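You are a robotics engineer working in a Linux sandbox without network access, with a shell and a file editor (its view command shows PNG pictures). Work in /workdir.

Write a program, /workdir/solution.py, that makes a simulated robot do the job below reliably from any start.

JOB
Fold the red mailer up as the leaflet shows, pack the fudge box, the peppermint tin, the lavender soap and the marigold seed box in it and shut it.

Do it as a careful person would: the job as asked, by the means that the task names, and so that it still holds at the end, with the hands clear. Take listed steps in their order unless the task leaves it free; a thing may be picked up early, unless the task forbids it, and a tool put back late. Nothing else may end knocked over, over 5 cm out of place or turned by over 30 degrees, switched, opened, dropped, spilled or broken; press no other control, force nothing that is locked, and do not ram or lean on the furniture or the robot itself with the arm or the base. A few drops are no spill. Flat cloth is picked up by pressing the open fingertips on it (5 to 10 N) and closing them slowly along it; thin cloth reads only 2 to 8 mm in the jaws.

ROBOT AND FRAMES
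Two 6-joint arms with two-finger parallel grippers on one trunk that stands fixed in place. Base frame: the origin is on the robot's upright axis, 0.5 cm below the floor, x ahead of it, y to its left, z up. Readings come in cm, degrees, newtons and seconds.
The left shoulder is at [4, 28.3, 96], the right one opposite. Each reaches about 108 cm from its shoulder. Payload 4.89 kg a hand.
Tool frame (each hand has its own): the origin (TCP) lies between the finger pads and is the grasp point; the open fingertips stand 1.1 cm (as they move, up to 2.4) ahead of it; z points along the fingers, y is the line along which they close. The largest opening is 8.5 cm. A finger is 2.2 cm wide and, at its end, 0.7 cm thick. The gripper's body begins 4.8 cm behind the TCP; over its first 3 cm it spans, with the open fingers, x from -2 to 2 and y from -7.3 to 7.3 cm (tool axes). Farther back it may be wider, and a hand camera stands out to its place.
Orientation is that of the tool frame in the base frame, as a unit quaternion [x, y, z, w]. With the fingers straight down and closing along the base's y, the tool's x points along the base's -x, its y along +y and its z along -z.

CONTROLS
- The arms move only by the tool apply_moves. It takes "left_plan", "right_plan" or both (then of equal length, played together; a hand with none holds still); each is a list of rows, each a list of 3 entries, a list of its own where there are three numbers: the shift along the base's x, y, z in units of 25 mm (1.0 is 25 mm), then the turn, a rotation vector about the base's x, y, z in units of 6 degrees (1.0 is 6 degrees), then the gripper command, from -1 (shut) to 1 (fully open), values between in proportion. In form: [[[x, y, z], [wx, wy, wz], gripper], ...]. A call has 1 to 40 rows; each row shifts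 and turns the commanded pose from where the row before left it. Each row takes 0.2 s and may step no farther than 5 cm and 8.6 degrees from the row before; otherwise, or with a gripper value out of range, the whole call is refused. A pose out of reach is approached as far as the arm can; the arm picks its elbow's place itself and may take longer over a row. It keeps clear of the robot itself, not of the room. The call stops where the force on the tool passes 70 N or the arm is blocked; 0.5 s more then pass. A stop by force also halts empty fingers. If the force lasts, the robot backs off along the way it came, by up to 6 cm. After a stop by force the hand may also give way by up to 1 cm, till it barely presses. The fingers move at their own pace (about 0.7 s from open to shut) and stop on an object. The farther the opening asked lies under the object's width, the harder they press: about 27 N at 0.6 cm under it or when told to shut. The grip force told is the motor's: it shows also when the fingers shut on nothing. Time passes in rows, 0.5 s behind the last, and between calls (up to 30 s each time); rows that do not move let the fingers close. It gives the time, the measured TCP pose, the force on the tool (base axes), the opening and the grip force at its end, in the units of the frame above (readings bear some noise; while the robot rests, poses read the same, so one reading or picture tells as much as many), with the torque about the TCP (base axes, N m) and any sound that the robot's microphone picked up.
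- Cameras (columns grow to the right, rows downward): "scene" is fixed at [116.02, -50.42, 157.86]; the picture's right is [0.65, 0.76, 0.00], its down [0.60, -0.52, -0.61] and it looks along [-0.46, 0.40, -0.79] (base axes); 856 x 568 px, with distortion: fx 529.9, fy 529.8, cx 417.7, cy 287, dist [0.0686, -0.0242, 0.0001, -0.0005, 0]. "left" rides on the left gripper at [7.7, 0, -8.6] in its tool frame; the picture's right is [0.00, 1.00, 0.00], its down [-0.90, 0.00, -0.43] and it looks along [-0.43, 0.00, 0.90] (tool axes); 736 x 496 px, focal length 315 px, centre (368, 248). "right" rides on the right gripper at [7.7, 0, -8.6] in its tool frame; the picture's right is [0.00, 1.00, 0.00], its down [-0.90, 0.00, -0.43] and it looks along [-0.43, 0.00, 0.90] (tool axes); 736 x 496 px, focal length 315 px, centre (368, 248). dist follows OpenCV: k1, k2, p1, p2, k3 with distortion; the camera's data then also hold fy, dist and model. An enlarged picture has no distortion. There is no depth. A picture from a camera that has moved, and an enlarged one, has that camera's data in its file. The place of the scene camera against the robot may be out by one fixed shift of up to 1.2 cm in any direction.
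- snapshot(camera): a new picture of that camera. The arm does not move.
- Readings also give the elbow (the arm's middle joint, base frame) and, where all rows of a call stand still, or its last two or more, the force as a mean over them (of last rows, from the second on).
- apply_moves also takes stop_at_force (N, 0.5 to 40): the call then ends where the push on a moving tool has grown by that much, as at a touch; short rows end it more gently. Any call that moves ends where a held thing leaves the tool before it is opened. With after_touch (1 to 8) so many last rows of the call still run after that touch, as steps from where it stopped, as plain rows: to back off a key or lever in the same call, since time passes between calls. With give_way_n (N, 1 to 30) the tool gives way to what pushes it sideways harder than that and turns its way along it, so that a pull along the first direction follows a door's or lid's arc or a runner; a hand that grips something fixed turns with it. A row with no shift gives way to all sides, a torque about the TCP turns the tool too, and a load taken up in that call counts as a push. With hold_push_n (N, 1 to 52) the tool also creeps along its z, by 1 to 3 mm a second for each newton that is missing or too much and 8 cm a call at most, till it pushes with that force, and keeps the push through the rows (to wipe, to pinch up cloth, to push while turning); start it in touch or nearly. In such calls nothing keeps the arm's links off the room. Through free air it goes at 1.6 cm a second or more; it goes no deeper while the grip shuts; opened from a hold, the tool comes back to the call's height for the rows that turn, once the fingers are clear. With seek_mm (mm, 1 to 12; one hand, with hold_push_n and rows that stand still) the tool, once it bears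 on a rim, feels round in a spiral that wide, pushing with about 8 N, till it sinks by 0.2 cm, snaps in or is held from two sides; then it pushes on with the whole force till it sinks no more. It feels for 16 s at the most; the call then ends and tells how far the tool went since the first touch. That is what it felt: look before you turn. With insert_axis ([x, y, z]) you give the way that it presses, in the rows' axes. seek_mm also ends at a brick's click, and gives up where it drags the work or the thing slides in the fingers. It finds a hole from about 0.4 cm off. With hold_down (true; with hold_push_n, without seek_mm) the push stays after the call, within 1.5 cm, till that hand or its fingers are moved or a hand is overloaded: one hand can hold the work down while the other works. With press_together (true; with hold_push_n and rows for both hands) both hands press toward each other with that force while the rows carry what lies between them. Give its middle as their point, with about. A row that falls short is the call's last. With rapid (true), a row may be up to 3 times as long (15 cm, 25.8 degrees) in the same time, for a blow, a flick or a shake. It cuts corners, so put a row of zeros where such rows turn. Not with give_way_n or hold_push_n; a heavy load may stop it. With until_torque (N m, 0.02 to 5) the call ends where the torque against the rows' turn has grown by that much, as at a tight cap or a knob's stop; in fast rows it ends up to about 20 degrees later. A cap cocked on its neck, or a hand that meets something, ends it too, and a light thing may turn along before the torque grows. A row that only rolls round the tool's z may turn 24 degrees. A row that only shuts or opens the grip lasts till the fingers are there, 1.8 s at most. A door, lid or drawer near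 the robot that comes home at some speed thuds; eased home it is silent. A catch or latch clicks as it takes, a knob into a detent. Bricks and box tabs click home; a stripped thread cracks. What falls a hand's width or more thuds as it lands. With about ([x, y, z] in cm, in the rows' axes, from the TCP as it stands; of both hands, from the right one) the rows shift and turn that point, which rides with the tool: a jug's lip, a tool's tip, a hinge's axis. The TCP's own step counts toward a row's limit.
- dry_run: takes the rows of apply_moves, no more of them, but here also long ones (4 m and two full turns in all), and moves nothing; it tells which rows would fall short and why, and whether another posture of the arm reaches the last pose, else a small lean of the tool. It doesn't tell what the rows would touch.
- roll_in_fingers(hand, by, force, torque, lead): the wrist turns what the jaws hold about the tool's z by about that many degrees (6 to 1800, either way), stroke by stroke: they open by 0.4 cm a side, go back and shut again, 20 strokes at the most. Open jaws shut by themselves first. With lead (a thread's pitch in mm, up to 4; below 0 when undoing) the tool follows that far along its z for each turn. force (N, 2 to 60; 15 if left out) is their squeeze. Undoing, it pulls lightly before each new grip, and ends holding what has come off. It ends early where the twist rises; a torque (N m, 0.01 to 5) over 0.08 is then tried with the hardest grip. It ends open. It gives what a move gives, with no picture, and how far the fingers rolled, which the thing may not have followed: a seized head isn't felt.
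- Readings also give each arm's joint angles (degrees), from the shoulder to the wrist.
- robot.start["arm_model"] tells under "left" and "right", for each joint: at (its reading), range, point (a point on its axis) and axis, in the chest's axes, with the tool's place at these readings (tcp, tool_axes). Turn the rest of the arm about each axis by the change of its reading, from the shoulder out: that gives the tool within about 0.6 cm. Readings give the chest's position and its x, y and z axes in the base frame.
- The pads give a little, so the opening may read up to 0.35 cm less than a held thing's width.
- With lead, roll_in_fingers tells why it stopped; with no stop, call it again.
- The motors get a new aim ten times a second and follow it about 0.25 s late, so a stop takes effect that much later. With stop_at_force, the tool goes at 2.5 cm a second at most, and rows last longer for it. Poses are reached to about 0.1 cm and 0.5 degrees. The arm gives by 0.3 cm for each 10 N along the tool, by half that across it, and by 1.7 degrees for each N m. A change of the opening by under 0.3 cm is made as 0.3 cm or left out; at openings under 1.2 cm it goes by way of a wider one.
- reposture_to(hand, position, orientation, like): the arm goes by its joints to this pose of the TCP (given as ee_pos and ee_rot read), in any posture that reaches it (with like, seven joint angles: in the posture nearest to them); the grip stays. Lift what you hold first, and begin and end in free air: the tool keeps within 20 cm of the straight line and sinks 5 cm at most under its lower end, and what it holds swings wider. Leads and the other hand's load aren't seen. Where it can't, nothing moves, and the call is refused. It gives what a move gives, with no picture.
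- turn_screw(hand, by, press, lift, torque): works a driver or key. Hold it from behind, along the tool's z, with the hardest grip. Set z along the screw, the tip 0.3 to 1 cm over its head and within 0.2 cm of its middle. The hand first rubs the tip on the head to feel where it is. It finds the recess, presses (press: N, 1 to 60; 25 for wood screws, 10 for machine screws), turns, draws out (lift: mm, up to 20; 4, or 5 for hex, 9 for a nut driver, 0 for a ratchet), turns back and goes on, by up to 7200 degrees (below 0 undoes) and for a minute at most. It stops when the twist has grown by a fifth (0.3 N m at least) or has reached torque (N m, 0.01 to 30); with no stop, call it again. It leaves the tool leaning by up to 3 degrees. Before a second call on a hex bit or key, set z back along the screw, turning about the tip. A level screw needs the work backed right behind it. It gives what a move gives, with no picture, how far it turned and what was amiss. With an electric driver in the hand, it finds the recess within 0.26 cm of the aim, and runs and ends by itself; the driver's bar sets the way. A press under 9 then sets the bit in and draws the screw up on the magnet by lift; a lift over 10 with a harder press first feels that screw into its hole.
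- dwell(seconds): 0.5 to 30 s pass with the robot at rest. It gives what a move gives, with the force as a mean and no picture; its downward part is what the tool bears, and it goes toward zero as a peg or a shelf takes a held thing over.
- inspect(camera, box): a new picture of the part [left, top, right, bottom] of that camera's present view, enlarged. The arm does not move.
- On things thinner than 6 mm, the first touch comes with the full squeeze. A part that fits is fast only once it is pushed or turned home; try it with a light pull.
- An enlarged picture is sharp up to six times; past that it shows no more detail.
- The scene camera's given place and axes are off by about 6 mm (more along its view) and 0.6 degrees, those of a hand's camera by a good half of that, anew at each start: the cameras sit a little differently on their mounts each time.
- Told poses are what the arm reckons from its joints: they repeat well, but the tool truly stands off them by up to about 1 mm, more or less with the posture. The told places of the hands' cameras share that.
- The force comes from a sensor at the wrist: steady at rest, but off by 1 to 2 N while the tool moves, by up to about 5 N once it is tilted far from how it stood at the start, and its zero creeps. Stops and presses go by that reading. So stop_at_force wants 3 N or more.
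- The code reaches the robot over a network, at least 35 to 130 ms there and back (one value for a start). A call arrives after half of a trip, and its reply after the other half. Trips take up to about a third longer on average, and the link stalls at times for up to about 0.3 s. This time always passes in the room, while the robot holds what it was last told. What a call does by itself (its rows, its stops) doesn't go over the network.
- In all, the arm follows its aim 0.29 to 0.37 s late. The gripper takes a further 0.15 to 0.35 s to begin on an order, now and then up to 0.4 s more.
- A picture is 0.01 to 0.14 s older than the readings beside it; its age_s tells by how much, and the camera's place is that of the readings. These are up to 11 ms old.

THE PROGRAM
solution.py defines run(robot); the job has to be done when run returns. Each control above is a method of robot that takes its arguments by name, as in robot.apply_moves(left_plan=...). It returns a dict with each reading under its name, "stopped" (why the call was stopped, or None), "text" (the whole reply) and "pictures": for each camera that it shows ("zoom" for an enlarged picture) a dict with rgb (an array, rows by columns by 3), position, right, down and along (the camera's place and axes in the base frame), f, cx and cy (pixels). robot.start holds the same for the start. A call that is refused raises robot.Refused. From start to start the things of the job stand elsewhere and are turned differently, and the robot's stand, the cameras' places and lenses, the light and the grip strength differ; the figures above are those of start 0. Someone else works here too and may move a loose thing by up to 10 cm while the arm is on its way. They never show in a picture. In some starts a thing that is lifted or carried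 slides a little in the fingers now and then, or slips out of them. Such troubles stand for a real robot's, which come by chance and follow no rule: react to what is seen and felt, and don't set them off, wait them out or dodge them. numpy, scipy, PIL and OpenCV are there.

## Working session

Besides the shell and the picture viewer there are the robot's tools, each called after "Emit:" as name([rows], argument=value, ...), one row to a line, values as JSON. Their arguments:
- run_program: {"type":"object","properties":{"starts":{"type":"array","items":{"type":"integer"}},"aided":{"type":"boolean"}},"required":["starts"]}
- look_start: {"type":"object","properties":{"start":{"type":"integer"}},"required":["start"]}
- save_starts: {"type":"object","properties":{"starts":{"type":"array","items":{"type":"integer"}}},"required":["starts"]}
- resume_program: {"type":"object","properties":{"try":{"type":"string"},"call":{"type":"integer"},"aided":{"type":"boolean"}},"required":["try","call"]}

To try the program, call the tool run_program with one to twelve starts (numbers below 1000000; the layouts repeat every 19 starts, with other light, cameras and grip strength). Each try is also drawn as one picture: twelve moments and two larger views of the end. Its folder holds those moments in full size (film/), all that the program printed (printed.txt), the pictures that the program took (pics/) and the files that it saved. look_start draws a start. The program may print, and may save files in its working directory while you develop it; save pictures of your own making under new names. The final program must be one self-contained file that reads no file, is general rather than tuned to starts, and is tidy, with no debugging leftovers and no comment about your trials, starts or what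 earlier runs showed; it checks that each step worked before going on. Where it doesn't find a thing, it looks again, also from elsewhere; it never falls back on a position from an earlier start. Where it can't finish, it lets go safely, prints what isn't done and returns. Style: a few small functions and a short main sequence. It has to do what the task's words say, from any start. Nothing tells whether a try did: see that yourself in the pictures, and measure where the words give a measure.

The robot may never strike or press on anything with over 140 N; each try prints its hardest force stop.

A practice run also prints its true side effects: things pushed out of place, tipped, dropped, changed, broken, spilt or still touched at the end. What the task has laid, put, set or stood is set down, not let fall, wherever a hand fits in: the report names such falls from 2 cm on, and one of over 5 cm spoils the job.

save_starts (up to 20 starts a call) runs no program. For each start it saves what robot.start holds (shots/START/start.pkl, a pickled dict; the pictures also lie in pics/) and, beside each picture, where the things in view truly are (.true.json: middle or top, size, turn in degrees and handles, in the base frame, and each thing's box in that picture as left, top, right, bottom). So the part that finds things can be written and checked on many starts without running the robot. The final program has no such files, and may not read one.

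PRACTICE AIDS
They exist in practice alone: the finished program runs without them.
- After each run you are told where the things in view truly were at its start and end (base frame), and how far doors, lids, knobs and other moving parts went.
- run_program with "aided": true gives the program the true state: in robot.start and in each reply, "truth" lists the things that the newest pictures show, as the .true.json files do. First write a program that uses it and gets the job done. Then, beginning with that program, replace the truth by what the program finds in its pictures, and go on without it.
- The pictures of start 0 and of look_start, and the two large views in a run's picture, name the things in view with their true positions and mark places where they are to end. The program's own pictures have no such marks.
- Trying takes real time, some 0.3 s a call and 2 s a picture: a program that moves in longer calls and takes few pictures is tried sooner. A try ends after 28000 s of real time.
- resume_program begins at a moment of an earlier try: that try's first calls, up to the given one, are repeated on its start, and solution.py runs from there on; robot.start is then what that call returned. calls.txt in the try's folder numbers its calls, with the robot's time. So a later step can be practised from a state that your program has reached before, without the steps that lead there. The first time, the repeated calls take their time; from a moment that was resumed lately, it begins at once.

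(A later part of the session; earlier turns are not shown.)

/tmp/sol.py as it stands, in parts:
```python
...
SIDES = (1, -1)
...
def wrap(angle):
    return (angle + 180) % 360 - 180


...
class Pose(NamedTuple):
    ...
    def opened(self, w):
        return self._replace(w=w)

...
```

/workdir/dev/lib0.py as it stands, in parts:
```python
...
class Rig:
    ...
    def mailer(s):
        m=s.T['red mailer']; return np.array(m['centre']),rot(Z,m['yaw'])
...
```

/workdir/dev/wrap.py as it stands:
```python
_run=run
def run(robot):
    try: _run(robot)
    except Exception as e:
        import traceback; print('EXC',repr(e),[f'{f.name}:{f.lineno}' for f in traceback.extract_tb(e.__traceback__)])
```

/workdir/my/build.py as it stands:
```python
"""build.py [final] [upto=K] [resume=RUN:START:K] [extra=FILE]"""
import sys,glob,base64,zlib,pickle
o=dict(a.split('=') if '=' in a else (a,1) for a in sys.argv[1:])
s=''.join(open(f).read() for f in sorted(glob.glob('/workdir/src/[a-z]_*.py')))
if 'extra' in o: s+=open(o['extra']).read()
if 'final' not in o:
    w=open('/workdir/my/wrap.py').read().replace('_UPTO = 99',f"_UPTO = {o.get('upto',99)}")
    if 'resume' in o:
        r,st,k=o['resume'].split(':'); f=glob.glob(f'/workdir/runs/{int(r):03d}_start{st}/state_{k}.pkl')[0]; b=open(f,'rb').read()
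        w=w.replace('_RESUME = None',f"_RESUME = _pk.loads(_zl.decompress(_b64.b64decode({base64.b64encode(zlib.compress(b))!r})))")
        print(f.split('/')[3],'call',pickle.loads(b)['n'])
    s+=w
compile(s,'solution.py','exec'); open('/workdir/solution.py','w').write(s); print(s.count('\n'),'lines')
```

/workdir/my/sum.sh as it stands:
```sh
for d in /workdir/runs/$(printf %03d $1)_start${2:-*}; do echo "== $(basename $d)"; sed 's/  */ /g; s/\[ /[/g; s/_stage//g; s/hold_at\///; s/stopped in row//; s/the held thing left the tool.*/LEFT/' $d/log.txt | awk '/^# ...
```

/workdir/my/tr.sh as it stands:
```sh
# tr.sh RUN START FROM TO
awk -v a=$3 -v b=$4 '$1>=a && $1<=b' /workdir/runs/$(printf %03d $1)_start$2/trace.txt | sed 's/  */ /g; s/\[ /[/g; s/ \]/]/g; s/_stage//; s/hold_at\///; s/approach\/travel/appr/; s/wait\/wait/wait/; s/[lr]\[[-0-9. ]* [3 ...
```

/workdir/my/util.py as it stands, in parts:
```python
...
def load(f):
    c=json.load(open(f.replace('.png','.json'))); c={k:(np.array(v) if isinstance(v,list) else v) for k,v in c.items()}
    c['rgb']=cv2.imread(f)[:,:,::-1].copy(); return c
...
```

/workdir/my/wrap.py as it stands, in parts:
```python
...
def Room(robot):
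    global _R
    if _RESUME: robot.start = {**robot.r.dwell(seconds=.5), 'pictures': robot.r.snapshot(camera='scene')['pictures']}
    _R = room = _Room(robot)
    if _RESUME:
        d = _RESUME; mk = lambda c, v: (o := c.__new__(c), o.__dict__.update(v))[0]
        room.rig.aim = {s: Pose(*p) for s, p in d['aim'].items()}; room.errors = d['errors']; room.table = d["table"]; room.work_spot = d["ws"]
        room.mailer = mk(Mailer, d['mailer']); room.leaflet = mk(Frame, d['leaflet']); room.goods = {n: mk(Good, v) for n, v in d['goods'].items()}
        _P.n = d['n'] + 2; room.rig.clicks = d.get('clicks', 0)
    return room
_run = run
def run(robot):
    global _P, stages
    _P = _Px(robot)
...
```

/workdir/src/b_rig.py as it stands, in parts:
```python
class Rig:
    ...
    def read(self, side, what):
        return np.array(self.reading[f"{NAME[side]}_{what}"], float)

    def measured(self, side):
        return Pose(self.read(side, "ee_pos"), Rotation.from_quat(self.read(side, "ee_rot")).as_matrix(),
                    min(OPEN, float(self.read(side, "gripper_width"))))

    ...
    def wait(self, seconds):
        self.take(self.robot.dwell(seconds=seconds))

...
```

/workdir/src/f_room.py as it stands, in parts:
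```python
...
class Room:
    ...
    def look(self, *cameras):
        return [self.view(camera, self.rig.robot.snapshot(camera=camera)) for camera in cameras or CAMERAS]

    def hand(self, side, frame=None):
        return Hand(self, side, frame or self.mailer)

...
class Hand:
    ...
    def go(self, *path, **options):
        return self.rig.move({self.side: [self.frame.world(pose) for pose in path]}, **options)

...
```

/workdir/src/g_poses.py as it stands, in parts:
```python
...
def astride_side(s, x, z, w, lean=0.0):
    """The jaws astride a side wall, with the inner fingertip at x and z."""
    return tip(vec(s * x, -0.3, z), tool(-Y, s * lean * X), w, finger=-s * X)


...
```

Emit:
run_program(starts=[5,9,2,55,0,7,8,11], aided=true)

```text
start 5: the program ran to its end; ended at 933 s after 483 calls; force stops 6, the hardest at 70 N; side effects: none; picture: runs/043_start5/film.png
truly, at the start (base frame, cm): red mailer middle [73.9, -4.4, 74.7], turned 18.0 degrees; fudge box middle [42.8, 13.9, 75.6], turned -149.0 degrees; red mailer inside top [73.8, -4.0, 74.8], turned 18.0 degrees; peppermint tin middle [44.3, 0.2, 75.5], turned 156.0 degrees; lavender soap middle [102.8, -14.0, 75.5], turned 33.0 degrees; marigold seed box middle [101.2, -5.8, 75.5], turned -26.0 degrees; mailer leaflet middle [68.5, 36.1, 87.8], turned -1.0 degrees; red mailer tuck flap middle [65.9, 20.1, 74.7], turned to -0.0 degrees (shut 90.0, open 0.0); red mailer lid middle [68.5, 12.2, 74.7], turned to -0.0 degrees (shut 90.0, open 0.0); red mailer right lid wing middle [78.4, 15.5, 74.7], turned to 0.0 degrees (shut 90.0, open 0.0); red mailer left front ear middle [65.7, -16.2, 74.7], turned to -0.0 degrees (shut 90.0, open 0.0); red mailer left lid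 wing middle [58.4, 9.0, 74.7], turned to 0.0 degrees (shut 90.0, open 0.0); red mailer back wall middle [71.1, 4.0, 74.7], turned to -0.0 degrees (shut 90.0, open 0.0); red mailer right back ear middle [82.1, 7.5, 74.7], turned to 0.0 degrees (shut 90.0, open 0.0); red mailer front wall middle [76.6, -12.7, 74.7], turned to 0.0 degrees (shut 90.0, open 0.0); red mailer left outer wall middle [62.0, -8.3, 74.7], turned to -0.0 degrees (shut 90.0, open 0.0)
truly, at the end (base frame, cm): red mailer middle [56.0, -5.3, 74.7], turned -59.0 degrees; fudge box middle [35.8, -12.8, 75.6], turned -61.0 degrees; red mailer inside top [56.4, -5.1, 74.8], turned -59.0 degrees; peppermint tin middle [85.9, 10.9, 75.5], turned 159.0 degrees; lavender soap middle [102.8, -14.0, 75.5], turned 33.0 degrees; marigold seed box middle [101.2, -5.8, 75.5], turned -26.0 degrees; mailer leaflet middle [68.5, 36.1, 87.8], turned -1.0 degrees; black piano key middle [65.8, 62.3, 75.9], turned -90.0 degrees; red mailer right inner wall middle [61.4, -14.2, 81.8], turned to 46.6 degrees (shut 90.0, open 0.0); red mailer right wall top middle [62.8, -16.6, 79.9], turned to 52.4 degrees (shut 90.0, open 0.0)
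truly, parts that move: red mailer tuck flap turns from 90 (shut) to 0 (open) degrees: -0 at the start, -0 to 2.2 on the way, 0.9 at the end; red mailer lid turns from 90 (shut) to 0 (open) degrees: -0 at the start, -16.7 to 14.9 on the way, 1.3 at the end; red mailer right lid wing turns from 90 (shut) to 0 (open) degrees: 0 at the start, 0 to 0.5 on the way, 0.2 at the end; red mailer left front ear turns from 90 (shut) to 0 (open) degrees: -0 at the start, -57.4 to 162.3 on the way, 93.4 at the end; red mailer left lid wing turns from 90 (shut) to 0 (open) degrees: 0 at the start, 0 to 0.2 on the way, 0.2 at the end; red mailer back wall turns from 90 (shut) to 0 (open) degrees: -0 at the start, -0 to 159.5 on the way, 83.6 at the end; red mailer right back ear turns from 90 (shut) to 0 (open) degrees: 0 at the start, -69.3 to 145.6 on the way, 82.8 at the end; red mailer front wall turns from 90 (shut) to 0 (open) degrees: 0 at the start, 0 to 154.7 on the way, 88.5 at the end
Stopped because the side's inner half caught on something. Not done: locking the right side, locking the left side, the right lid wing, the left lid wing, the tuck flap, packing the fudge box, packing the peppermint tin, packing the lavender soap, packing the marigold seed box, shutting the lid.

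start 9: the program ran to its end; ended at 920 s after 493 calls; force stops 0; side effects: none; picture: runs/043_start9/film.png
truly, at the start (base frame, cm): red mailer middle [70.5, -40.2, 74.7], turned -123.0 degrees; fudge box middle [79.7, 3.7, 75.6], turned 54.0 degrees; red mailer inside top [70.8, -40.4, 74.8], turned -123.0 degrees; peppermint tin middle [75.8, -5.4, 75.5], turned -6.0 degrees; lavender soap middle [73.3, -66.4, 75.5], turned -54.0 degrees; marigold seed box middle [71.6, -81.5, 75.4], turned -171.0 degrees; red mailer right inner wall middle [59.8, -56.4, 74.7], turned to 0.0 degrees (shut 90.0, open 0.0); red mailer right wall top middle [61.7, -53.6, 74.7], turned to 0.0 degrees (shut 90.0, open 0.0); red mailer right front ear middle [56.9, -45.1, 74.7], turned to -0.0 degrees (shut 90.0, open 0.0); red mailer right outer wall middle [63.6, -50.7, 74.7], turned to -0.0 degrees (shut 90.0, open 0.0); red mailer right back ear middle [71.4, -54.6, 74.7], turned to 0.0 degrees (shut 90.0, open 0.0); red mailer left front ear middle [69.5, -25.9, 74.7], turned to -0.0 degrees (shut 90.0, open 0.0); red mailer front wall middle [63.1, -35.4, 74.7], turned to 0.0 degrees (shut 90.0, open 0.0)
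truly, at the end (base frame, cm): red mailer middle [69.9, -5.4, 74.7], turned -82.0 degrees; fudge box middle [89.9, -59.0, 75.6], turned -11.0 degrees; red mailer inside top [70.3, -5.3, 74.8], turned -82.0 degrees; peppermint tin middle [86.0, -75.1, 75.5], turned -23.0 degrees; lavender soap middle [73.3, -66.4, 75.5], turned -54.0 degrees; marigold seed box middle [71.6, -81.5, 75.4], turned -171.0 degrees
truly, parts that move: red mailer right inner wall turns from 90 (shut) to 0 (open) degrees: 0 at the start, 0 to 121.9 on the way, 66.6 at the end; red mailer right wall top turns from 90 (shut) to 0 (open) degrees: 0 at the start, -0.4 to 57.6 on the way, 32.7 at the end; red mailer right front ear turns from 90 (shut) to 0 (open) degrees: -0 at the start, -54.8 to 160.6 on the way, 89.7 at the end; red mailer right outer wall turns from 90 (shut) to 0 (open) degrees: -0 at the start, -0.9 to 90.4 on the way, 42.5 at the end; red mailer right back ear turns from 90 (shut) to 0 (open) degrees: 0 at the start, -51.5 to 140.9 on the way, 81.2 at the end; red mailer left front ear turns from 90 (shut) to 0 (open) degrees: -0 at the start, -54.8 to 158.8 on the way, 91.8 at the end; red mailer front wall turns from 90 (shut) to 0 (open) degrees: 0 at the start, 0 to 154 on the way, 87.9 at the end; red mailer back wall turns from 90 (shut) to 0 (open) degrees: -0 at the start, -0 to 154 on the way, 80.9 at the end
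Stopped because the tabs did not click home. Not done: locking the right side, locking the left side, the right lid wing, the left lid wing, the tuck flap, packing the fudge box, packing the peppermint tin, packing the lavender soap, packing the marigold seed box, shutting the lid.

start 2: the program ran to its end; ended at 1186 s after 618 calls; force stops 0; side effects: none; picture: runs/043_start2/film.png
truly, at the start (base frame, cm): red mailer middle [69.4, -14.2, 74.6], turned -43.0 degrees; fudge box middle [42.9, 11.1, 75.5], turned 129.0 degrees; red mailer inside top [69.7, -13.9, 74.8], turned -43.0 degrees; peppermint tin middle [68.3, 14.9, 75.3], turned -149.0 degrees; lavender soap middle [91.8, -31.8, 75.4], turned -92.0 degrees; marigold seed box middle [103.8, -39.2, 75.4], turned 35.0 degrees; red mailer front wall middle [63.4, -20.6, 74.6], turned to 0.0 degrees (shut 90.0, open 0.0); red mailer right front ear middle [71.9, -28.4, 74.6], turned to -0.0 degrees (shut 90.0, open 0.0); red mailer left front ear middle [55.1, -12.7, 74.6], turned to -0.0 degrees (shut 90.0, open 0.0); red mailer right outer wall middle [78.5, -22.8, 74.6], turned to -0.0 degrees (shut 90.0, open 0.0); red mailer right wall top middle [81.1, -25.2, 74.6], turned to 0.0 degrees (shut 90.0, open 0.0); red mailer right inner wall middle [83.6, -27.5, 74.6], turned to 0.0 degrees (shut 90.0, open 0.0); red mailer left lid wing middle [73.7, 5.7, 74.6], turned to 0.0 degrees (shut 90.0, open 0.0); red mailer left back ear middle [66.9, 0.0, 74.6], turned to 0.0 degrees (shut 90.0, open 0.0); red mailer left inner wall middle [55.2, -1.0, 74.6], turned to 0.0 degrees (shut 90.0, open 0.0); red mailer left outer wall middle [60.3, -5.7, 74.6], turned to -0.0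 degrees (shut 90.0, open 0.0)
truly, at the end (base frame, cm): 
truly, parts that move: red mailer front wall turns from 90 (shut) to 0 (open) degrees: 0 at the start, 0 to 154.6 on the way, 89.4 at the end; red mailer right front ear turns from 90 (shut) to 0 (open) degrees: -0 at the start, -57.1 to 162 on the way, 89.6 at the end; red mailer left front ear turns from 90 (shut) to 0 (open) degrees: -0 at the start, -57.1 to 158.6 on the way, 89.5 at the end; red mailer right outer wall turns from 90 (shut) to 0 (open) degrees: -0 at the start, -0.6 to 90.3 on the way, 89.6 at the end; red mailer right wall top turns from 90 (shut) to 0 (open) degrees: 0 at the start, -0.5 to 98.1 on the way, 92.4 at the end; red mailer right inner wall turns from 90 (shut) to 0 (open) degrees: 0 at the start, 0 to 109.4 on the way, 86.9 at the end; red mailer left lid wing turns from 90 (shut) to 0 (open) degrees: 0 at the start, 0 to 150.7 on the way, 88.2 at the end; red mailer left back ear turns from 90 (shut) to 0 (open) degrees: 0 at the start, -62.3 to 143.4 on the way, 89.5 at the end

start 55: the program ran to its end; ended at 1140 s after 594 calls; force stops 0; side effects: none; picture: runs/043_start55/film.png
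truly, at the start (base frame, cm): red mailer middle [54.5, 0.7, 73.8], turned -109.0 degrees; fudge box middle [34.1, -12.2, 74.6], turned 161.0 degrees; red mailer inside top [54.8, 0.6, 74.0], turned -109.0 degrees; peppermint tin middle [37.5, 14.6, 74.5], turned 40.0 degrees; lavender soap middle [94.4, 14.3, 74.7], turned -48.0 degrees; marigold seed box middle [105.2, -10.5, 74.5], turned 95.0 degrees; mailer leaflet middle [72.0, 36.1, 86.9], turned -4.0 degrees; red mailer left inner wall middle [60.8, 19.0, 73.8], turned to 0.0 degrees (shut 90.0, open 0.0); red mailer left wall top middle [59.7, 15.8, 73.8], turned to 0.0 degrees (shut 90.0, open 0.0); red mailer right inner wall middle [48.1, -17.7, 73.8], turned to -0.0 degrees (shut 90.0, open 0.0); red mailer left outer wall middle [58.6, 12.5, 73.8], turned to -0.0 degrees (shut 90.0, open 0.0); red mailer left front ear middle [50.0, 14.4, 73.8], turned to -0.0 degrees (shut 90.0, open 0.0); red mailer right back ear middle [58.9, -13.0, 73.8], turned to 0.0 degrees (shut 90.0, open 0.0); red mailer right wall top middle [49.2, -14.4, 73.8], turned to -0.0 degrees (shut 90.0, open 0.0); red mailer right lid wing middle [67.5, -15.0, 73.8], turned to 0.0 degrees (shut 90.0, open 0.0); red mailer right outer wall middle [50.4, -11.1, 73.8], turned to -0.0 degrees (shut 90.0, open 0.0)
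truly, at the end (base frame, cm): red mailer middle [58.8, -4.8, 73.8], turned -54.0 degrees; mailer leaflet middle [72.0, 36.1, 86.9], turned -4.0 degrees
truly, parts that move: red mailer left inner wall turns from 90 (shut) to 0 (open) degrees: 0 at the start, -0.1 to 109.2 on the way, 85.4 at the end; red mailer left wall top turns from 90 (shut) to 0 (open) degrees: 0 at the start, -0.1 to 98.1 on the way, 94.1 at the end; red mailer right inner wall turns from 90 (shut) to 0 (open) degrees: -0 at the start, -0 to 109.4 on the way, 86.7 at the end; red mailer left outer wall turns from 90 (shut) to 0 (open) degrees: -0 at the start, -0 to 90.4 on the way, 89.6 at the end; red mailer left front ear turns from 90 (shut) to 0 (open) degrees: -0 at the start, -60.5 to 160.3 on the way, 89.5 at the end; red mailer right back ear turns from 90 (shut) to 0 (open) degrees: 0 at the start, -63.6 to 146.1 on the way, 89.5 at the end; red mailer right wall top turns from 90 (shut) to 0 (open) degrees: -0 at the start, -0.4 to 97.9 on the way, 92.7 at the end; red mailer right lid wing turns from 90 (shut) to 0 (open) degrees: 0 at the start, 0 to 151.3 on the way, 89 at the end

start 0: the program ran to its end; ended at 872 s after 475 calls; force stops 0; side effects: none; picture: runs/043_start0/film.png
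truly, at the start (base frame, cm): red mailer middle [69.3, -11.0, 74.7], turned -24.0 degrees; fudge box middle [27.6, -10.3, 75.5], turned 25.0 degrees; red mailer inside top [69.5, -10.7, 74.8], turned -24.0 degrees; peppermint tin middle [47.9, 10.3, 75.4], turned 142.0 degrees; lavender soap middle [107.8, -23.0, 75.6], turned -62.0 degrees; marigold seed box middle [97.4, -13.9, 75.5], turned -35.0 degrees; mailer leaflet middle [69.9, 28.2, 87.8], turned -7.0 degrees; red mailer front wall middle [65.7, -19.0, 74.7], turned to 0.0 degrees (shut 90.0, open 0.0); red mailer right front ear middle [76.2, -23.7, 74.7], turned to -0.0 degrees (shut 90.0, open 0.0); red mailer left front ear middle [55.3, -14.1, 74.7], turned to -0.0 degrees (shut 90.0, open 0.0); red mailer left lid wing middle [67.0, 9.2, 74.7], turned to 0.0 degrees (shut 90.0, open 0.0); red mailer left back ear middle [62.5, 1.6, 74.7], turned to 0.0 degrees (shut 90.0, open 0.0); red mailer right outer wall middle [80.7, -16.2, 74.7], turned to -0.0 degrees (shut 90.0, open 0.0); red mailer tuck flap middle [80.0, 12.4, 74.7], turned to -0.0 degrees (shut 90.0, open 0.0); red mailer left outer wall middle [57.9, -5.8, 74.7], turned to -0.0 degrees (shut 90.0, open 0.0); red mailer right wall top middle [83.9, -17.6, 74.7], turned to 0.0 degrees (shut 90.0, open 0.0)
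truly, at the end (base frame, cm): red mailer middle [53.4, -2.5, 74.7], turned -54.0 degrees; fudge box middle [27.6, -10.3, 75.5], turned 25.0 degrees; red mailer inside top [53.8, -2.3, 74.8], turned -54.0 degrees; peppermint tin middle [81.9, 1.1, 75.4], turned 152.0 degrees; lavender soap middle [107.8, -23.0, 75.6], turned -62.0 degrees; marigold seed box middle [97.4, -13.9, 75.5], turned -35.0 degrees; mailer leaflet middle [69.9, 28.2, 87.8], turned -7.0 degrees; red mailer left lid wing middle [52.7, 9.9, 86.5], turned to 0.1 degrees (shut 90.0, open 0.0)
truly, parts that move: red mailer front wall turns from 90 (shut) to 0 (open) degrees: 0 at the start, 0 to 154.6 on the way, 89.4 at the end; red mailer right front ear turns from 90 (shut) to 0 (open) degrees: -0 at the start, -57.2 to 161 on the way, 89.9 at the end; red mailer left front ear turns from 90 (shut) to 0 (open) degrees: -0 at the start, -57.2 to 159.4 on the way, 92.3 at the end; red mailer left lid wing turns from 90 (shut) to 0 (open) degrees: 0 at the start, 0 to 0.2 on the way, 0.1 at the end; red mailer left back ear turns from 90 (shut) to 0 (open) degrees: 0 at the start, -50.8 to 148.3 on the way, 85.5 at the end; red mailer right outer wall turns from 90 (shut) to 0 (open) degrees: -0 at the start, -0.1 to 90.4 on the way, 39.9 at the end; red mailer tuck flap turns from 90 (shut) to 0 (open) degrees: -0 at the start, -0 to 1.9 on the way, 1 at the end; red mailer left outer wall turns from 90 (shut) to 0 (open) degrees: -0 at the start, -0 to 86 on the way, 43.4 at the end
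Stopped because the tabs did not click home. Not done: locking the right side, locking the left side, the right lid wing, the left lid wing, the tuck flap, packing the fudge box, packing the peppermint tin, packing the lavender soap, packing the marigold seed box, shutting the lid.

start 7: the program ran to its end; ended at 760 s after 383 calls; force stops 0; side effects: none; picture: runs/043_start7/film.png
truly, at the start (base frame, cm): red mailer middle [63.4, -5.1, 75.0], turned -36.0 degrees; fudge box middle [33.6, -14.4, 75.8], turned -28.0 degrees; red mailer inside top [63.6, -4.8, 75.2], turned -36.0 degrees; peppermint tin middle [39.4, -3.9, 75.7], turned 94.0 degrees; lavender soap middle [104.2, -13.9, 75.9], turned 93.0 degrees; marigold seed box middle [96.8, 5.4, 75.8], turned 174.0 degrees; red mailer left lid wing middle [65.1, 15.2, 75.0], turned to 0.0 degrees (shut 90.0, open 0.0); red mailer left back ear middle [59.2, 8.6, 75.0], turned to 0.0 degrees (shut 90.0, open 0.0); red mailer left wall top middle [50.5, 4.2, 75.0], turned to 0.0 degrees (shut 90.0, open 0.0); red mailer left inner wall middle [47.7, 6.3, 75.0], turned to 0.0 degrees (shut 90.0, open 0.0); red mailer left outer wall middle [53.3, 2.2, 75.0], turned to -0.0 degrees (shut 90.0, open 0.0); mailer leaflet middle [75.9, 33.2, 88.2], turned 0.0 degrees; red mailer lid middle [73.6, 9.0, 75.0], turned to -0.0 degrees (shut 90.0, open 0.0); red mailer back wall middle [68.6, 2.0, 75.0], turned to -0.0 degrees (shut 90.0, open 0.0); red mailer tuck flap middle [78.5, 15.7, 75.0], turned to -0.0 degrees (shut 90.0, open 0.0); red mailer front wall middle [58.3, -12.2, 75.0], turned to 0.0 degrees (shut 90.0, open 0.0)
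truly, at the end (base frame, cm): red mailer middle [57.8, 0.1, 75.0], turned -62.0 degrees; fudge box middle [33.6, -14.4, 75.8], turned -28.0 degrees; red mailer inside top [58.2, 0.3, 75.2], turned -62.0 degrees; peppermint tin middle [88.0, -3.0, 75.7], turned 152.0 degrees; lavender soap middle [104.2, -13.9, 75.9], turned 93.0 degrees; marigold seed box middle [96.8, 5.4, 75.8], turned 174.0 degrees; mailer leaflet middle [75.9, 33.2, 88.2], turned 0.0 degrees; red mailer left lid wing middle [57.8, 12.0, 86.9], turned to 0.1 degrees (shut 90.0, open 0.0); red mailer left inner wall middle [49.9, 14.8, 81.8], turned to 1.2 degrees (shut 90.0, open 0.0)
truly, parts that move: red mailer left lid wing turns from 90 (shut) to 0 (open) degrees: 0 at the start, 0 to 0.1 on the way, 0.1 at the end; red mailer left back ear turns from 90 (shut) to 0 (open) degrees: 0 at the start, -57.5 to 148.5 on the way, 85.9 at the end; red mailer left wall top turns from 90 (shut) to 0 (open) degrees: 0 at the start, 0 to 12.9 on the way, 1.1 at the end; red mailer left inner wall turns from 90 (shut) to 0 (open) degrees: 0 at the start, 0 to 12 on the way, 1.2 at the end; red mailer left outer wall turns from 90 (shut) to 0 (open) degrees: -0 at the start, -0 to 86.3 on the way, 41.5 at the end; red mailer lid turns from 90 (shut) to 0 (open) degrees: -0 at the start, -10.4 to 8.5 on the way, 1.2 at the end; red mailer back wall turns from 90 (shut) to 0 (open) degrees: -0 at the start, -0 to 155.9 on the way, 89.6 at the end; red mailer tuck flap turns from 90 (shut) to 0 (open) degrees: -0 at the start, -0 to 2 on the way, 1 at the end
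Stopped because the jaws read 5.17 cm on 3 layers of card. Not done: locking the right side, locking the left side, the right lid wing, the left lid wing, the tuck flap, packing the fudge box, packing the peppermint tin, packing the lavender soap, packing the marigold seed box, shutting the lid.

start 8: the program ran to its end; ended at 1138 s after 610 calls; force stops 0; side effects: none; picture: runs/043_start8/film.png
truly, at the start (base frame, cm): red mailer middle [68.8, -9.1, 75.1], turned 20.0 degrees; fudge box middle [26.8, -10.3, 76.0], turned 65.0 degrees; red mailer inside top [68.6, -8.7, 75.3], turned 20.0 degrees; peppermint tin middle [35.1, 2.4, 75.9], turned -82.0 degrees; lavender soap middle [97.8, -12.0, 76.0], turned 101.0 degrees; marigold seed box middle [90.7, -20.8, 75.8], turned 28.0 degrees; mailer leaflet middle [64.0, 32.9, 88.2], turned -1.0 degrees; red mailer tuck flap middle [59.8, 15.0, 75.1], turned to -0.0 degrees (shut 90.0, open 0.0); red mailer right lid wing middle [72.5, 11.0, 75.1], turned to 0.0 degrees (shut 90.0, open 0.0); red mailer lid middle [62.7, 7.3, 75.1], turned to -0.0 degrees (shut 90.0, open 0.0); red mailer right back ear middle [76.5, 3.1, 75.1], turned to 0.0 degrees (shut 90.0, open 0.0); red mailer back wall middle [65.7, -0.8, 75.1], turned to -0.0 degrees (shut 90.0, open 0.0); red mailer left lid wing middle [52.8, 3.6, 75.1], turned to 0.0 degrees (shut 90.0, open 0.0); red mailer left front ear middle [61.1, -21.2, 75.1], turned to -0.0 degrees (shut 90.0, open 0.0); red mailer left inner wall middle [50.6, -15.9, 75.1], turned to 0.0 degrees (shut 90.0, open 0.0); red mailer left wall top middle [53.8, -14.7, 75.1], turned to 0.0 degrees (shut 90.0, open 0.0)
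truly, at the end (base frame, cm): mailer leaflet middle [64.0, 32.9, 88.2], turned -1.0 degrees; brass thumb nut middle [70.1, 56.5, 75.7], turned 178.0 degrees
truly, parts that move: red mailer tuck flap turns from 90 (shut) to 0 (open) degrees: -0 at the start, -0 to 109.8 on the way, 88.1 at the end; red mailer right lid wing turns from 90 (shut) to 0 (open) degrees: 0 at the start, -0.5 to 152.4 on the way, 89.1 at the end; red mailer lid turns from 90 (shut) to 0 (open) degrees: -0 at the start, -5.8 to 91.5 on the way, 91.5 at the end; red mailer right back ear turns from 90 (shut) to 0 (open) degrees: 0 at the start, -58.6 to 147.8 on the way, 89.5 at the end; red mailer back wall turns from 90 (shut) to 0 (open) degrees: -0 at the start, -0 to 156.2 on the way, 90.9 at the end; red mailer left lid wing turns from 90 (shut) to 0 (open) degrees: 0 at the start, 0 to 153 on the way, 88.9 at the end; red mailer left front ear turns from 90 (shut) to 0 (open) degrees: -0 at the start, -57.3 to 161.9 on the way, 90 at the end; red mailer left inner wall turns from 90 (shut) to 0 (open) degrees: 0 at the start, 0 to 110.1 on the way, 86.1 at the end

start 11: the program ran to its end; ended at 1189 s after 646 calls; force stops 0; side effects: none; picture: runs/043_start11/film.png
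truly, at the start (base frame, cm): red mailer middle [71.0, -7.5, 74.3], turned -12.0 degrees; fudge box middle [30.1, -8.2, 75.1], turned 38.0 degrees; red mailer inside top [71.1, -7.1, 74.4], turned -12.0 degrees; peppermint tin middle [43.5, -15.7, 75.0], turned 93.0 degrees; lavender soap middle [105.2, -6.6, 75.2], turned 12.0 degrees; marigold seed box middle [92.7, 10.8, 75.1], turned 132.0 degrees; red mailer left lid wing middle [64.4, 11.8, 74.3], turned to 0.0 degrees (shut 90.0, open 0.0); mailer leaflet middle [67.2, 34.8, 87.4], turned 1.0 degrees; red mailer left back ear middle [61.6, 3.3, 74.3], turned to 0.0 degrees (shut 90.0, open 0.0); red mailer front wall middle [69.1, -16.1, 74.3], turned to 0.0 degrees (shut 90.0, open 0.0); red mailer left inner wall middle [52.0, -3.5, 74.3], turned to 0.0 degrees (shut 90.0, open 0.0); red mailer left wall top middle [55.3, -4.2, 74.3], turned to 0.0 degrees (shut 90.0, open 0.0); red mailer left front ear middle [57.9, -13.6, 74.3], turned to -0.0 degrees (shut 90.0, open 0.0); red mailer left outer wall middle [58.8, -4.9, 74.3], turned to -0.0 degrees (shut 90.0, open 0.0); red mailer lid middle [74.6, 9.5, 74.3], turned to -0.0 degrees (shut 90.0, open 0.0); red mailer tuck flap middle [76.4, 17.6, 74.3], turned to -0.0 degrees (shut 90.0, open 0.0)
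truly, at the end (base frame, cm): mailer leaflet middle [67.2, 34.8, 87.4], turned 1.0 degrees
truly, parts that move: red mailer left lid wing turns from 90 (shut) to 0 (open) degrees: 0 at the start, 0 to 152.2 on the way, 89 at the end; red mailer left back ear turns from 90 (shut) to 0 (open) degrees: 0 at the start, -67.4 to 144 on the way, 89.5 at the end; red mailer front wall turns from 90 (shut) to 0 (open) degrees: 0 at the start, 0 to 154.8 on the way, 89.4 at the end; red mailer left inner wall turns from 90 (shut) to 0 (open) degrees: 0 at the start, 0 to 109.9 on the way, 86.8 at the end; red mailer left wall top turns from 90 (shut) to 0 (open) degrees: 0 at the start, 0 to 98.1 on the way, 92.5 at the end; red mailer left front ear turns from 90 (shut) to 0 (open) degrees: -0 at the start, -57.6 to 159.4 on the way, 89.5 at the end; red mailer left outer wall turns from 90 (shut) to 0 (open) degrees: -0 at the start, -0 to 90.4 on the way, 89.6 at the end; red mailer lid turns from 90 (shut) to 0 (open) degrees: -0 at the start, -10.9 to 91.5 on the way, 91.4 at the end
```

```bash
cd /workdir; sh my/sum.sh 43
```

```text
== 043_start0
#7  STOP 359 roll/seat_tabs  5 (right hand): LEFT
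#7  STOP 364 roll/seat_tabs  4 (right hand): LEFT
#7  STOP 369 roll/seat_tabs  4 (right hand): LEFT
#7  TROUBLE 370 the tabs did not click home ['roll']
#7 locking the right side call 378 t=692
#7  STOP 396 roll/seat_tabs  4 (right hand): LEFT
#7  TROUBLE 405 the tabs did not click home ['roll']
#7 locking the right side call 413 t=753
#7  STOP 426 roll/seat_tabs  4 (right hand): LEFT
#7  STOP 431 roll/seat_tabs  4 (right hand): LEFT
#7  STOP 436 roll/seat_tabs  4 (right hand): LEFT
#7  TROUBLE 437 the tabs did not click home ['roll']
#7 locking the right side call 445 t=814
#7  STOP 458 roll/seat_tabs  4 (right hand): LEFT
#7  TROUBLE 467 the tabs did not click home ['roll']
#7 PRINT Stopped because the tabs did not click home. 
#7 END 475 t=872 bw=85 fw=89 lbe=86 lfe=92 low=43 rbe=86 rfe=90 riw=65 rlw=8 row=40 rwt=35
== 043_start11
#3  TROUBLE 218 an arm was held up: out of reach ['ear', 'fold_ear', 'go', 'move']
#3 the left ears call 229 t=383
#16 END 646 t=1189 bw=91 fw=89 lbe=90 lfe=90 liw=87 llw=89 low=90 lwt=92 l=91 rbe=90 rfe=90 riw=87 rlw=89 row=90 rwt=93 tf=88
== 043_start2
#9  STOP 390 wing/fold_wing  8 (right hand): LEFT
#16  MOVED 603 shut/lid/close_lid/see lavender soap [0.1 0. -0.4]
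#16 END 618 t=1185 bw=91 fw=89 lbe=90 lfe=90 liw=86 llw=88 low=90 lwt=95 l=91 rbe=90 rfe=90 riw=87 rlw=89 row=90 rwt=92 tf=88
== 043_start5
#4  STOP 213 ear/fold_ear/wait/wait stopped (left hand): the force on the tool passed its limit 
#5  STOP 247 raise/raise_side/get_under/pry  11 (left hand): the force on the tool passed 
#5  TROUBLE 247 an arm was held up:  11 (left hand): the force on the tool passed its limit at 70 N (the readings are from after the stop); the commanded pose is now the measured one ['raise', 'raise_side', 'ge
#5 raising the right side call 258 t=497
#5  STOP 276 raise/raise_side/get_under/pry  12 (left hand): the force on the tool passed 
#5  TROUBLE 276 an arm was held up:  12 (left hand): the force on the tool passed its limit at 70 N (the readings are from after the stop); the commanded pose is now the measured one ['raise', 'raise_side', 'ge
#5 raising the right side call 287 t=548
#5  STOP 304 raise/raise_side/get_under/pry  4 (left hand): the force on the tool passed i
#5  TROUBLE 304 an arm was held up:  4 (left hand): the force on the tool passed its limit at 70 N (the readings are from after the stop); the commanded pose is now the measured one ['raise', 'raise_side', 'get
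#5 raising the right side call 315 t=594
#7  TROUBLE 395 the jaws read 2.21 cm on 3 layers of card ['roll', 'roll_side', 'expect']
#7 locking the right side call 403 t=768
#7  STOP 421 roll/roll_side  4 (left hand): the force on the tool passed i
#7  TROUBLE 421 an arm was held up:  4 (left hand): the force on the tool passed its limit at 70 N (the readings are from after the stop); the commanded pose is now the measured one ['roll', 'roll_side', 'go', 
#7 locking the right side call 429 t=818
#7  TROUBLE 448 the side's inner half caught on something ['roll', 'roll_side']
#7 locking the right side call 456 t=875
#7  TROUBLE 475 the side's inner half caught on something ['roll', 'roll_side']
#7 PRINT Stopped because the side's inner half caught on something. 
#7 END 483 t=933 bw=84 fw=88 lbe=82 lfe=93 low=37 rbe=83 rfe=93 riw=47 row=51 rwt=52
== 043_start55
#16  MOVED 579 shut/lid/close_lid/see fudge box [0.3 0.2 -0.3]
#16  MOVED 579 shut/lid/close_lid/see peppermint tin [0.1 0.3 -0.3]
#16  MOVED 579 shut/lid/close_lid/see lavender soap [0.4 0.2 -0.3]
#16  MOVED 579 shut/lid/close_lid/see marigold seed box [0.3 0. -0.3]
#16 END 594 t=1140 bw=91 fw=89 lbe=90 lfe=90 liw=85 llw=89 low=90 lwt=94 l=92 rbe=90 rfe=90 riw=87 rlw=89 row=90 rwt=93 tf=88
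== 043_start7
#7  TROUBLE 285 the jaws read 2.24 cm on 3 layers of card ['roll', 'roll_side', 'expect']
#7 locking the right side call 293 t=567
#7  TROUBLE 313 the jaws read 2.05 cm on 3 layers of card ['roll', 'roll_side', 'expect']
#7 locking the right side call 321 t=625
#7  TROUBLE 341 the jaws read 1.94 cm on 3 layers of card ['roll', 'roll_side', 'expect']
#7 locking the right side call 349 t=684
#7  TROUBLE 375 the jaws read 5.17 cm on 3 layers of card ['roll', 'roll_side', 'expect']
#7 PRINT Stopped because the jaws read 5.17 cm on 3 layers of card. 
#7 END 383 t=760 bw=90 fw=89 lbe=86 lfe=91 low=42 rbe=90 rfe=89 riw=53 row=52 rwt=54
== 043_start8
#2  STOP 162 back/fold_back  3 (left hand): LEFT
#9  STOP 381 wing/fold_wing  8 (right hand): LEFT
#10  STOP 407 wing/fold_wing  8 (left hand): LEFT
#16 END 610 t=1138 bw=91 fw=89 lbe=90 lfe=90 liw=86 llw=89 low=90 lwt=93 l=92 rbe=90 rfe=90 riw=92 rlw=89 row=90 rwt=88 tf=88
== 043_start9
#7  STOP 378 roll/seat_tabs  5 (right hand): LEFT
#7  STOP 383 roll/seat_tabs  5 (right hand): LEFT
#7  STOP 388 roll/seat_tabs  5 (right hand): LEFT
#7  TROUBLE 389 the tabs did not click home ['roll']
#7 locking the right side call 397 t=740
#7  STOP 410 roll/seat_tabs  4 (right hand): LEFT
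#7  STOP 415 roll/seat_tabs  4 (right hand): LEFT
#7  STOP 420 roll/seat_tabs  4 (right hand): LEFT
#7  TROUBLE 421 the tabs did not click home ['roll']
#7 locking the right side call 429 t=801
#7  STOP 442 roll/seat_tabs  4 (right hand): LEFT
#7  STOP 447 roll/seat_tabs  4 (right hand): LEFT
#7  STOP 452 roll/seat_tabs  4 (right hand): LEFT
#7  TROUBLE 453 the tabs did not click home ['roll']
#7 locking the right side call 461 t=861
#7  STOP 474 roll/seat_tabs  4 (right hand): LEFT
#7  STOP 479 roll/seat_tabs  4 (right hand): LEFT
#7  STOP 484 roll/seat_tabs  4 (right hand): LEFT
#7  TROUBLE 485 the tabs did not click home ['roll']
#7 PRINT Stopped because the tabs did not click home. 
#7 END 493 t=920 bw=81 fw=88 lbe=85 lfe=92 low=43 rbe=81 rfe=90 riw=67 rlw=8 row=42 rwt=33
```

```bash
cd /workdir && for s in 0 9 7 8; do n=$(grep -m1 "^#7" runs/043_start$s/log.txt | awk '{print $7}'); echo "== $s $n"; grep "meas" runs/043_start$s/log.txt | sed -n '2,7p' | sed 's/  */ /g' | cut -c1-120 | awk -v n=$n '$2<=n' | tail -4;  sh my/tr.sh 43 $s $((n+9)) $((n+50)) | grep -A12 -m1 right_back | grep -v appr | sed 's/l\[[-0-9. ]*\] F\([^w]*\)w0.[0-9]* g[0-9]*/L\1/' | cut -c1-150; done
```

```text
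== 0 333
 meas 131 p42 back:30 | 
 loc 192 p48 measure 0.1 n227 e[0 0 1] -0 bw=93 fw=81 lbe=-51 rbe=-27
 meas 192 p48 back:93 | 
 loc 198 p51 measure 0.1 n326 e[ 1 -1 1] -0 
345 roll/right_back L[0 -1 12]  r[8.4 15.5 16.5] F[0 -1 1] w0.0 g22 e[-2 -1 1] 0 
346 roll/right_back L[-1 -2 12]  r[8.4 5.3 17.5] F[-1 0 1] w0.0 g22 e[-2 -1 2] 0 tilt1 bw=92 lbe=88 l=4
347 right_back/wait L[0 -1 11]  r[8.4 5.3 17.5] F[0 0 1] w0.0 g21 e[-2 -1 2] 0 tilt1 
348 roll/right_back L[-2 -1 10]  r[16.9 10. 21.5] F[-1 -1 0] w0.0 g22 e[-1 0 1] 0 l=1
351 roll/roll_side L[-2 -1 10]  r[13.2 -0.3 12.7] F[0 0 0] w4.31 e[-3 1 1] 0 lbe=86 riw=5 rlw=8 row=83 rwt=6
352 roll/roll_side L[-3 0 9]  r[8. -0.4 3.9] F[-2 0 3] w3.41 g1 e[-3 0 1] 0 bw=79 rbe=89 riw=101 row=89 rwt=58
353 roll/roll_side L[2 0 8]  r[8.9 -0.4 3.7] F[-4 -1 -1] w0.93 g21 e[-1 0 1] 0 rfe=90 riw=121
354 roll/roll_side L[2 0 9]  r[9. -0.3 3.8] F[-2 1 0] w3.04 g1 e[-1 0 1] 0 riw=117 rwt=51
355 roll/roll_side L[0 0 8]  r[8.9 -0.4 11.3] F[-1 0 -1] w3.04 e[-1 0 1] 0 rbe=86 riw=65 row=51 rwt=35
== 9 352
 meas 165 p44 back:30 | 
 loc 226 p50 measure 0.2 n302 e[-1 0 1] -0 bw=93 fw=81 lbe=-52 rbe=-28
 meas 226 p50 back:93 | 
 loc 232 p53 measure 0.1 n415 e[-1 1 1] 0 
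364 roll/right_back L[-2 -2 10]  r[8.4 15.5 16.5] F[-1 3 1] w0.0 g34 e[-1 1 1] 0 
365 roll/right_back L[-2 -2 11]  r[8.4 5.3 17.5] F[-1 3 1] w0.0 g35 e[-1 1 3] 0 tilt2 bw=92 fw=92 lbe=88 l=3
366 right_back/wait L[-2 -2 11]  r[8.4 5.3 17.6] F[-1 3 1] w0.0 g34 e[-1 1 3] 0 tilt2 
367 roll/right_back L[-3 -2 11]  r[16.9 9.9 21.6] F[-1 2 1] w0.0 g35 e[-1 1 1] 0 fw=90 l=1
370 roll/roll_side L[-3 -2 10]  r[13.2 -0.3 12.7] F[0 1 0] w4.31 e[-3 2 1] 0 lbe=85 rbe=88 riw=5 rlw=8 row=84 rwt=6
371 roll/roll_side L[-3 -2 10]  r[7.9 -0.3 3.9] F[-3 1 3] w3.47 g2 e[-3 2 1] 0 bw=78 riw=101 row=89 rwt=56
372 roll/roll_side L[0 -1 10]  r[8.9 -0.3 3.8] F[-3 -1 0] w0.93 g32 e[-1 2 1] 0 rbe=90 rfe=90 riw=122
373 roll/roll_side L[0 -1 10]  r[8.9 -0.3 3.8] F[-2 1 0] w3.04 g1 e[-1 2 1] 0 riw=118 rwt=49
374 roll/roll_side L[0 -1 10]  r[9. -0.3 11.3] F[0 1 0] w3.01 e[-1 2 1] 0 rbe=81 riw=67 row=51 rwt=33
== 7 265
 meas 91 p29 back:30 | 
 loc 116 p35 measure 0.2 n248 e[-1 0 1] 0 bw=91 lbe=-58 rbe=-29
 meas 116 p35 back:90 | 
 loc 122 p38 measure 0.2 n375 e[ 1 -1 1] 0 
277 roll/right_back L[-4 -2 14]  r[8.4 15.6 16.6] F[0 0 2] w0.0 g23 e[-2 1 1] 0 
278 roll/right_back L[-3 -3 13]  r[8.4 5.3 17.6] F[-1 1 2] w0.0 g22 e[-2 1 3] 0 tilt3 bw=90 fw=92 l=6
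279 right_back/wait L[-2 -2 11]  r[8.4 5.3 17.6] F[0 1 2] w0.0 g23 e[-2 1 3] 0 tilt3 
280 roll/right_back L[-3 -1 11]  r[17. 10. 21.5] F[0 0 2] w0.0 g22 e[-1 2 1] 0 fw=90 l=1
283 roll/roll_side L[-3 -2 12]  r[13.2 -0.4 12.7] F[1 0 2] w4.33 e[-1 2 1] 0 rbe=89 riw=3 row=86 rwt=4
284 roll/roll_side L[-3 -2 12]  r[8.1 -0.3 3.8] F[-1 1 2] w3.38 g1 e[-2 2 0] 0 rfe=89 riw=60 row=89 rwt=98
285 roll/roll_side L[8 -1 7]  r[8.6 -0.4 3.8] F[-12 -2 1] w2.24 g22 e[2 2 1] 0 riw=80 rwt=86
286 let_go L[2 0 8]  r[8.7 -0.4 3.8] F[-1 0 2] w4.26 e[0 2 1] 0 riw=73 rwt=84
287 let_go L[2 -1 10]  r[8.8 -0.4 9.7] F[0 0 0] w4.26 e[0 2 1] 0 rbe=87 riw=46 row=62 rwt=62
== 8 309
 meas 106 p30 back:30 | 
 loc 168 p36 measure 0.3 n227 e[-1 0 0] -0 bw=95 fw=78 lbe=-59 rbe=-32
 meas 168 p36 back:96 | 
 loc 174 p39 measure 0.4 n320 e[-1 0 0] 0 
321 roll/right_back L[1 0 12]  r[8.4 15.5 16.6] F[0 2 0] w0.0 g19 e[0 1 0] 1 
322 roll/right_back L[-1 0 11]  r[8.4 5.3 17.6] F[0 3 0] w0.0 g20 e[0 1 2] 1 tilt2 bw=92 lbe=88 l=4
323 right_back/wait L[0 0 12]  r[8.3 5.3 17.6] F[0 2 0] w0.0 g19 e[0 1 2] 1 tilt2 
324 roll/right_back L[-2 1 12]  r[16.9 9.9 21.6] F[0 2 0] w0.0 g20 e[0 1 0] 1 l=1
327 roll/roll_side L[-2 0 14]  r[13.2 -0.3 12.6] F[0 0 0] w4.33 e[-1 2 0] 1 lbe=84 rbe=88 riw=4 row=84 rwt=5
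328 roll/roll_side L[0 0 12]  r[8.1 -0.3 3.8] F[-1 0 2] w3.47 g1 e[-1 0 0] 1 bw=86 riw=58 row=89 rwt=98
329 roll/roll_side L[0 0 13]  r[8.9 -0.3 3.8] F[-1 1 0] w0.94 g17 e[-1 0 0] 1 riw=110 rwt=70
330 roll/roll_side L[-1 0 11]  r[9. -0.3 3.8] F[0 0 0] w3.04 e[-1 0 0] 1 riw=100 rwt=79
331 roll/roll_side L[-1 0 10]  r[9. -0.4 11.3] F[0 0 0] w3.04 e[-1 0 0] 1 
```

```bash
cd /workdir && sh my/tr.sh 43 5 385 396 | cut -c1-170; sed -n '283,286p' runs/043_start7/calls.txt; cat > my/res.py <<'E'
"""res.py RUN START K CALL: state of stage K, moved to a later call; poses are read from the robot"""
import sys,pickle
r,st,k,n=sys.argv[1:]; d=pickle.load(open(f'/workdir/runs/{int(r):03d}_start{st}/state_{k}.pkl','rb')); d['n']=int(n); d['k']=0; d['live']=True
pickle.dump(d,open(f'/workdir/runs/{int(r):03d}_start{st}/state_99.pkl','wb'))
E
grep -A3 -m1 "^#7" runs/043_start7/log.txt; grep -A3 -m1 "^#7" runs/043_start0/log.txt
```

```text
385 right_back/appr l[-4.6 -5.6 6.] F[2 0 14] w0.28 g74 r[18.7 -0. 16.5] F[1 0 0] w0.0 g64 e[1 0 1] 0 
386 appr/wait l[-4.6 -5.6 6.] F[6 2 6] w0.28 g74 r[18.8 -0. 16.5] F[1 0 0] w0.0 g64 e[1 -1 1] 0 
387 roll/right_back l[-4.6 -5.7 5.9] F[-1 -1 14] w0.28 g73 r[8.3 15.5 16.5] F[2 0 0] w0.0 g63 e[1 -1 1] 0 
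388 roll/right_back l[-4.6 -5.7 5.9] F[-1 -2 15] w0.28 g73 r[8.4 5.3 17.5] F[2 1 -1] w0.0 g63 e[1 -1 3] 0 tilt3 bw=87 fw=92 low=37 l=10
389 right_back/wait l[-4.6 -5.7 5.9] F[5 0 9] w0.28 g74 r[8.4 5.3 17.6] F[1 1 -1] w0.0 g63 e[1 -1 3] 0 tilt3 
390 roll/right_back l[-4.6 -5.7 5.9] F[-11 -3 34] w0.28 g73 r[16.9 10. 21.6] F[1 0 -1] w0.0 g63 e[1 0 1] 0 fw=90 l=2
391 roll_side/appr l[-4.6 -5.7 5.9] F[3 2 8] w0.28 g74 r[25.4 -0.3 10.3] F[0 0 0] w4.32 e[1 -1 1] 0 
392 appr/wait l[-4.6 -5.6 5.9] F[2 -1 15] w0.28 g73 r[25.4 -0.3 10.4] F[0 1 0] w4.32 e[1 -1 1] 0 
393 roll/roll_side l[-4.6 -5.6 5.9] F[3 0 13] w0.28 g74 r[13.2 -0.2 12.8] F[1 0 0] w4.32 e[1 0 1] 0 rbe=89 riw=3 row=86 rwt=4
394 roll/roll_side l[-4.7 -5.7 5.9] F[-1 -1 19] w0.28 g73 r[8.1 -0.3 3.8] F[-2 0 2] w3.45 g1 e[0 -1 1] 0 rfe=90 riw=61 row=89 rwt=95
395 roll/roll_side l[-4.4 -5.7 5.9] F[6 1 14] w0.28 g74 r[8.7 -0.3 4.] F[-8 -1 3] w2.21 g79 e[3 -2 1] 0 riw=79 rwt=86
396 let_go l[-4.3 -5.7 5.9] F[0 1 1] w2.28 r[8.9 -0.2 4.] F[-4 -1 5] w2.07 g79 e[5 -1 1] 0 riw=83 rwt=84
283 540.3 s apply_moves
284 546.5 s apply_moves
285 548.9 s apply_moves
286 550.6 s apply_moves
#7 locking the right side call 265 t=505
  place 2 [57.8  0.1] -61
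  loc 270 p70 hold_at/pinch 0.6 n173 e[-1  0  0] 0 lbe=86 low=44
  TROUBLE 285 the jaws read 2.24 cm on 3 layers of card ['roll_stage', 'roll_side', 'expect']
#7 locking the right side call 333 t=600
  place 0 [54.7 -4.4] -54
  loc 338 p79 hold_at/pinch 0.3 n166 e[-2 -1  1] 0 lbe=86 low=44
  STOP 359 roll_stage/seat_tabs stopped in row 5 (right hand): the held thing left the tool;
```

```bash
cd /workdir && python3 - <<'E'
s=open('my/wrap.py').read()
s=s.replace("""room.rig.clicks = d.get('clicks', 0)
""","""room.rig.clicks = d.get('clicks', 0)
        if d.get('live'):
            room.look(); t = _P.T['red mailer']; room.mailer.origin[:2] = t['centre'][:2]; room.mailer.yaw = t['yaw']
            room.rig.aim = {s: (m := room.rig.measured(s)).opened(0 if room.rig.read(s, 'grasp_force') > 15 else m.w) for s in SIDES}
""")
open('my/wrap.py','w').write(s)
E
python3 my/res.py 43 7 7 284; cat > /tmp/x4.py <<'E'
def exp(room):
    s=1; hand=room.hand(s); room.look('right')
    z=.6
    hand.go(astride_side(s,6.4,z,3.4),step=.5)
    hand.go(*(astride_side(s, x, z+dz, w) for x, w,dz in ((7.5, 2.1,0), (8.3, 1.25,.25), (9, 0,.35))), step=0.3)
    for _ in range(4): hand.wait(1)
def stages(): yield 'e', exp, {}
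def rest(*a): pass
E
python3 my/build.py resume=43:7:99 extra=/tmp/x4.py
```

```text
043_start7 call 284
1869 lines
```

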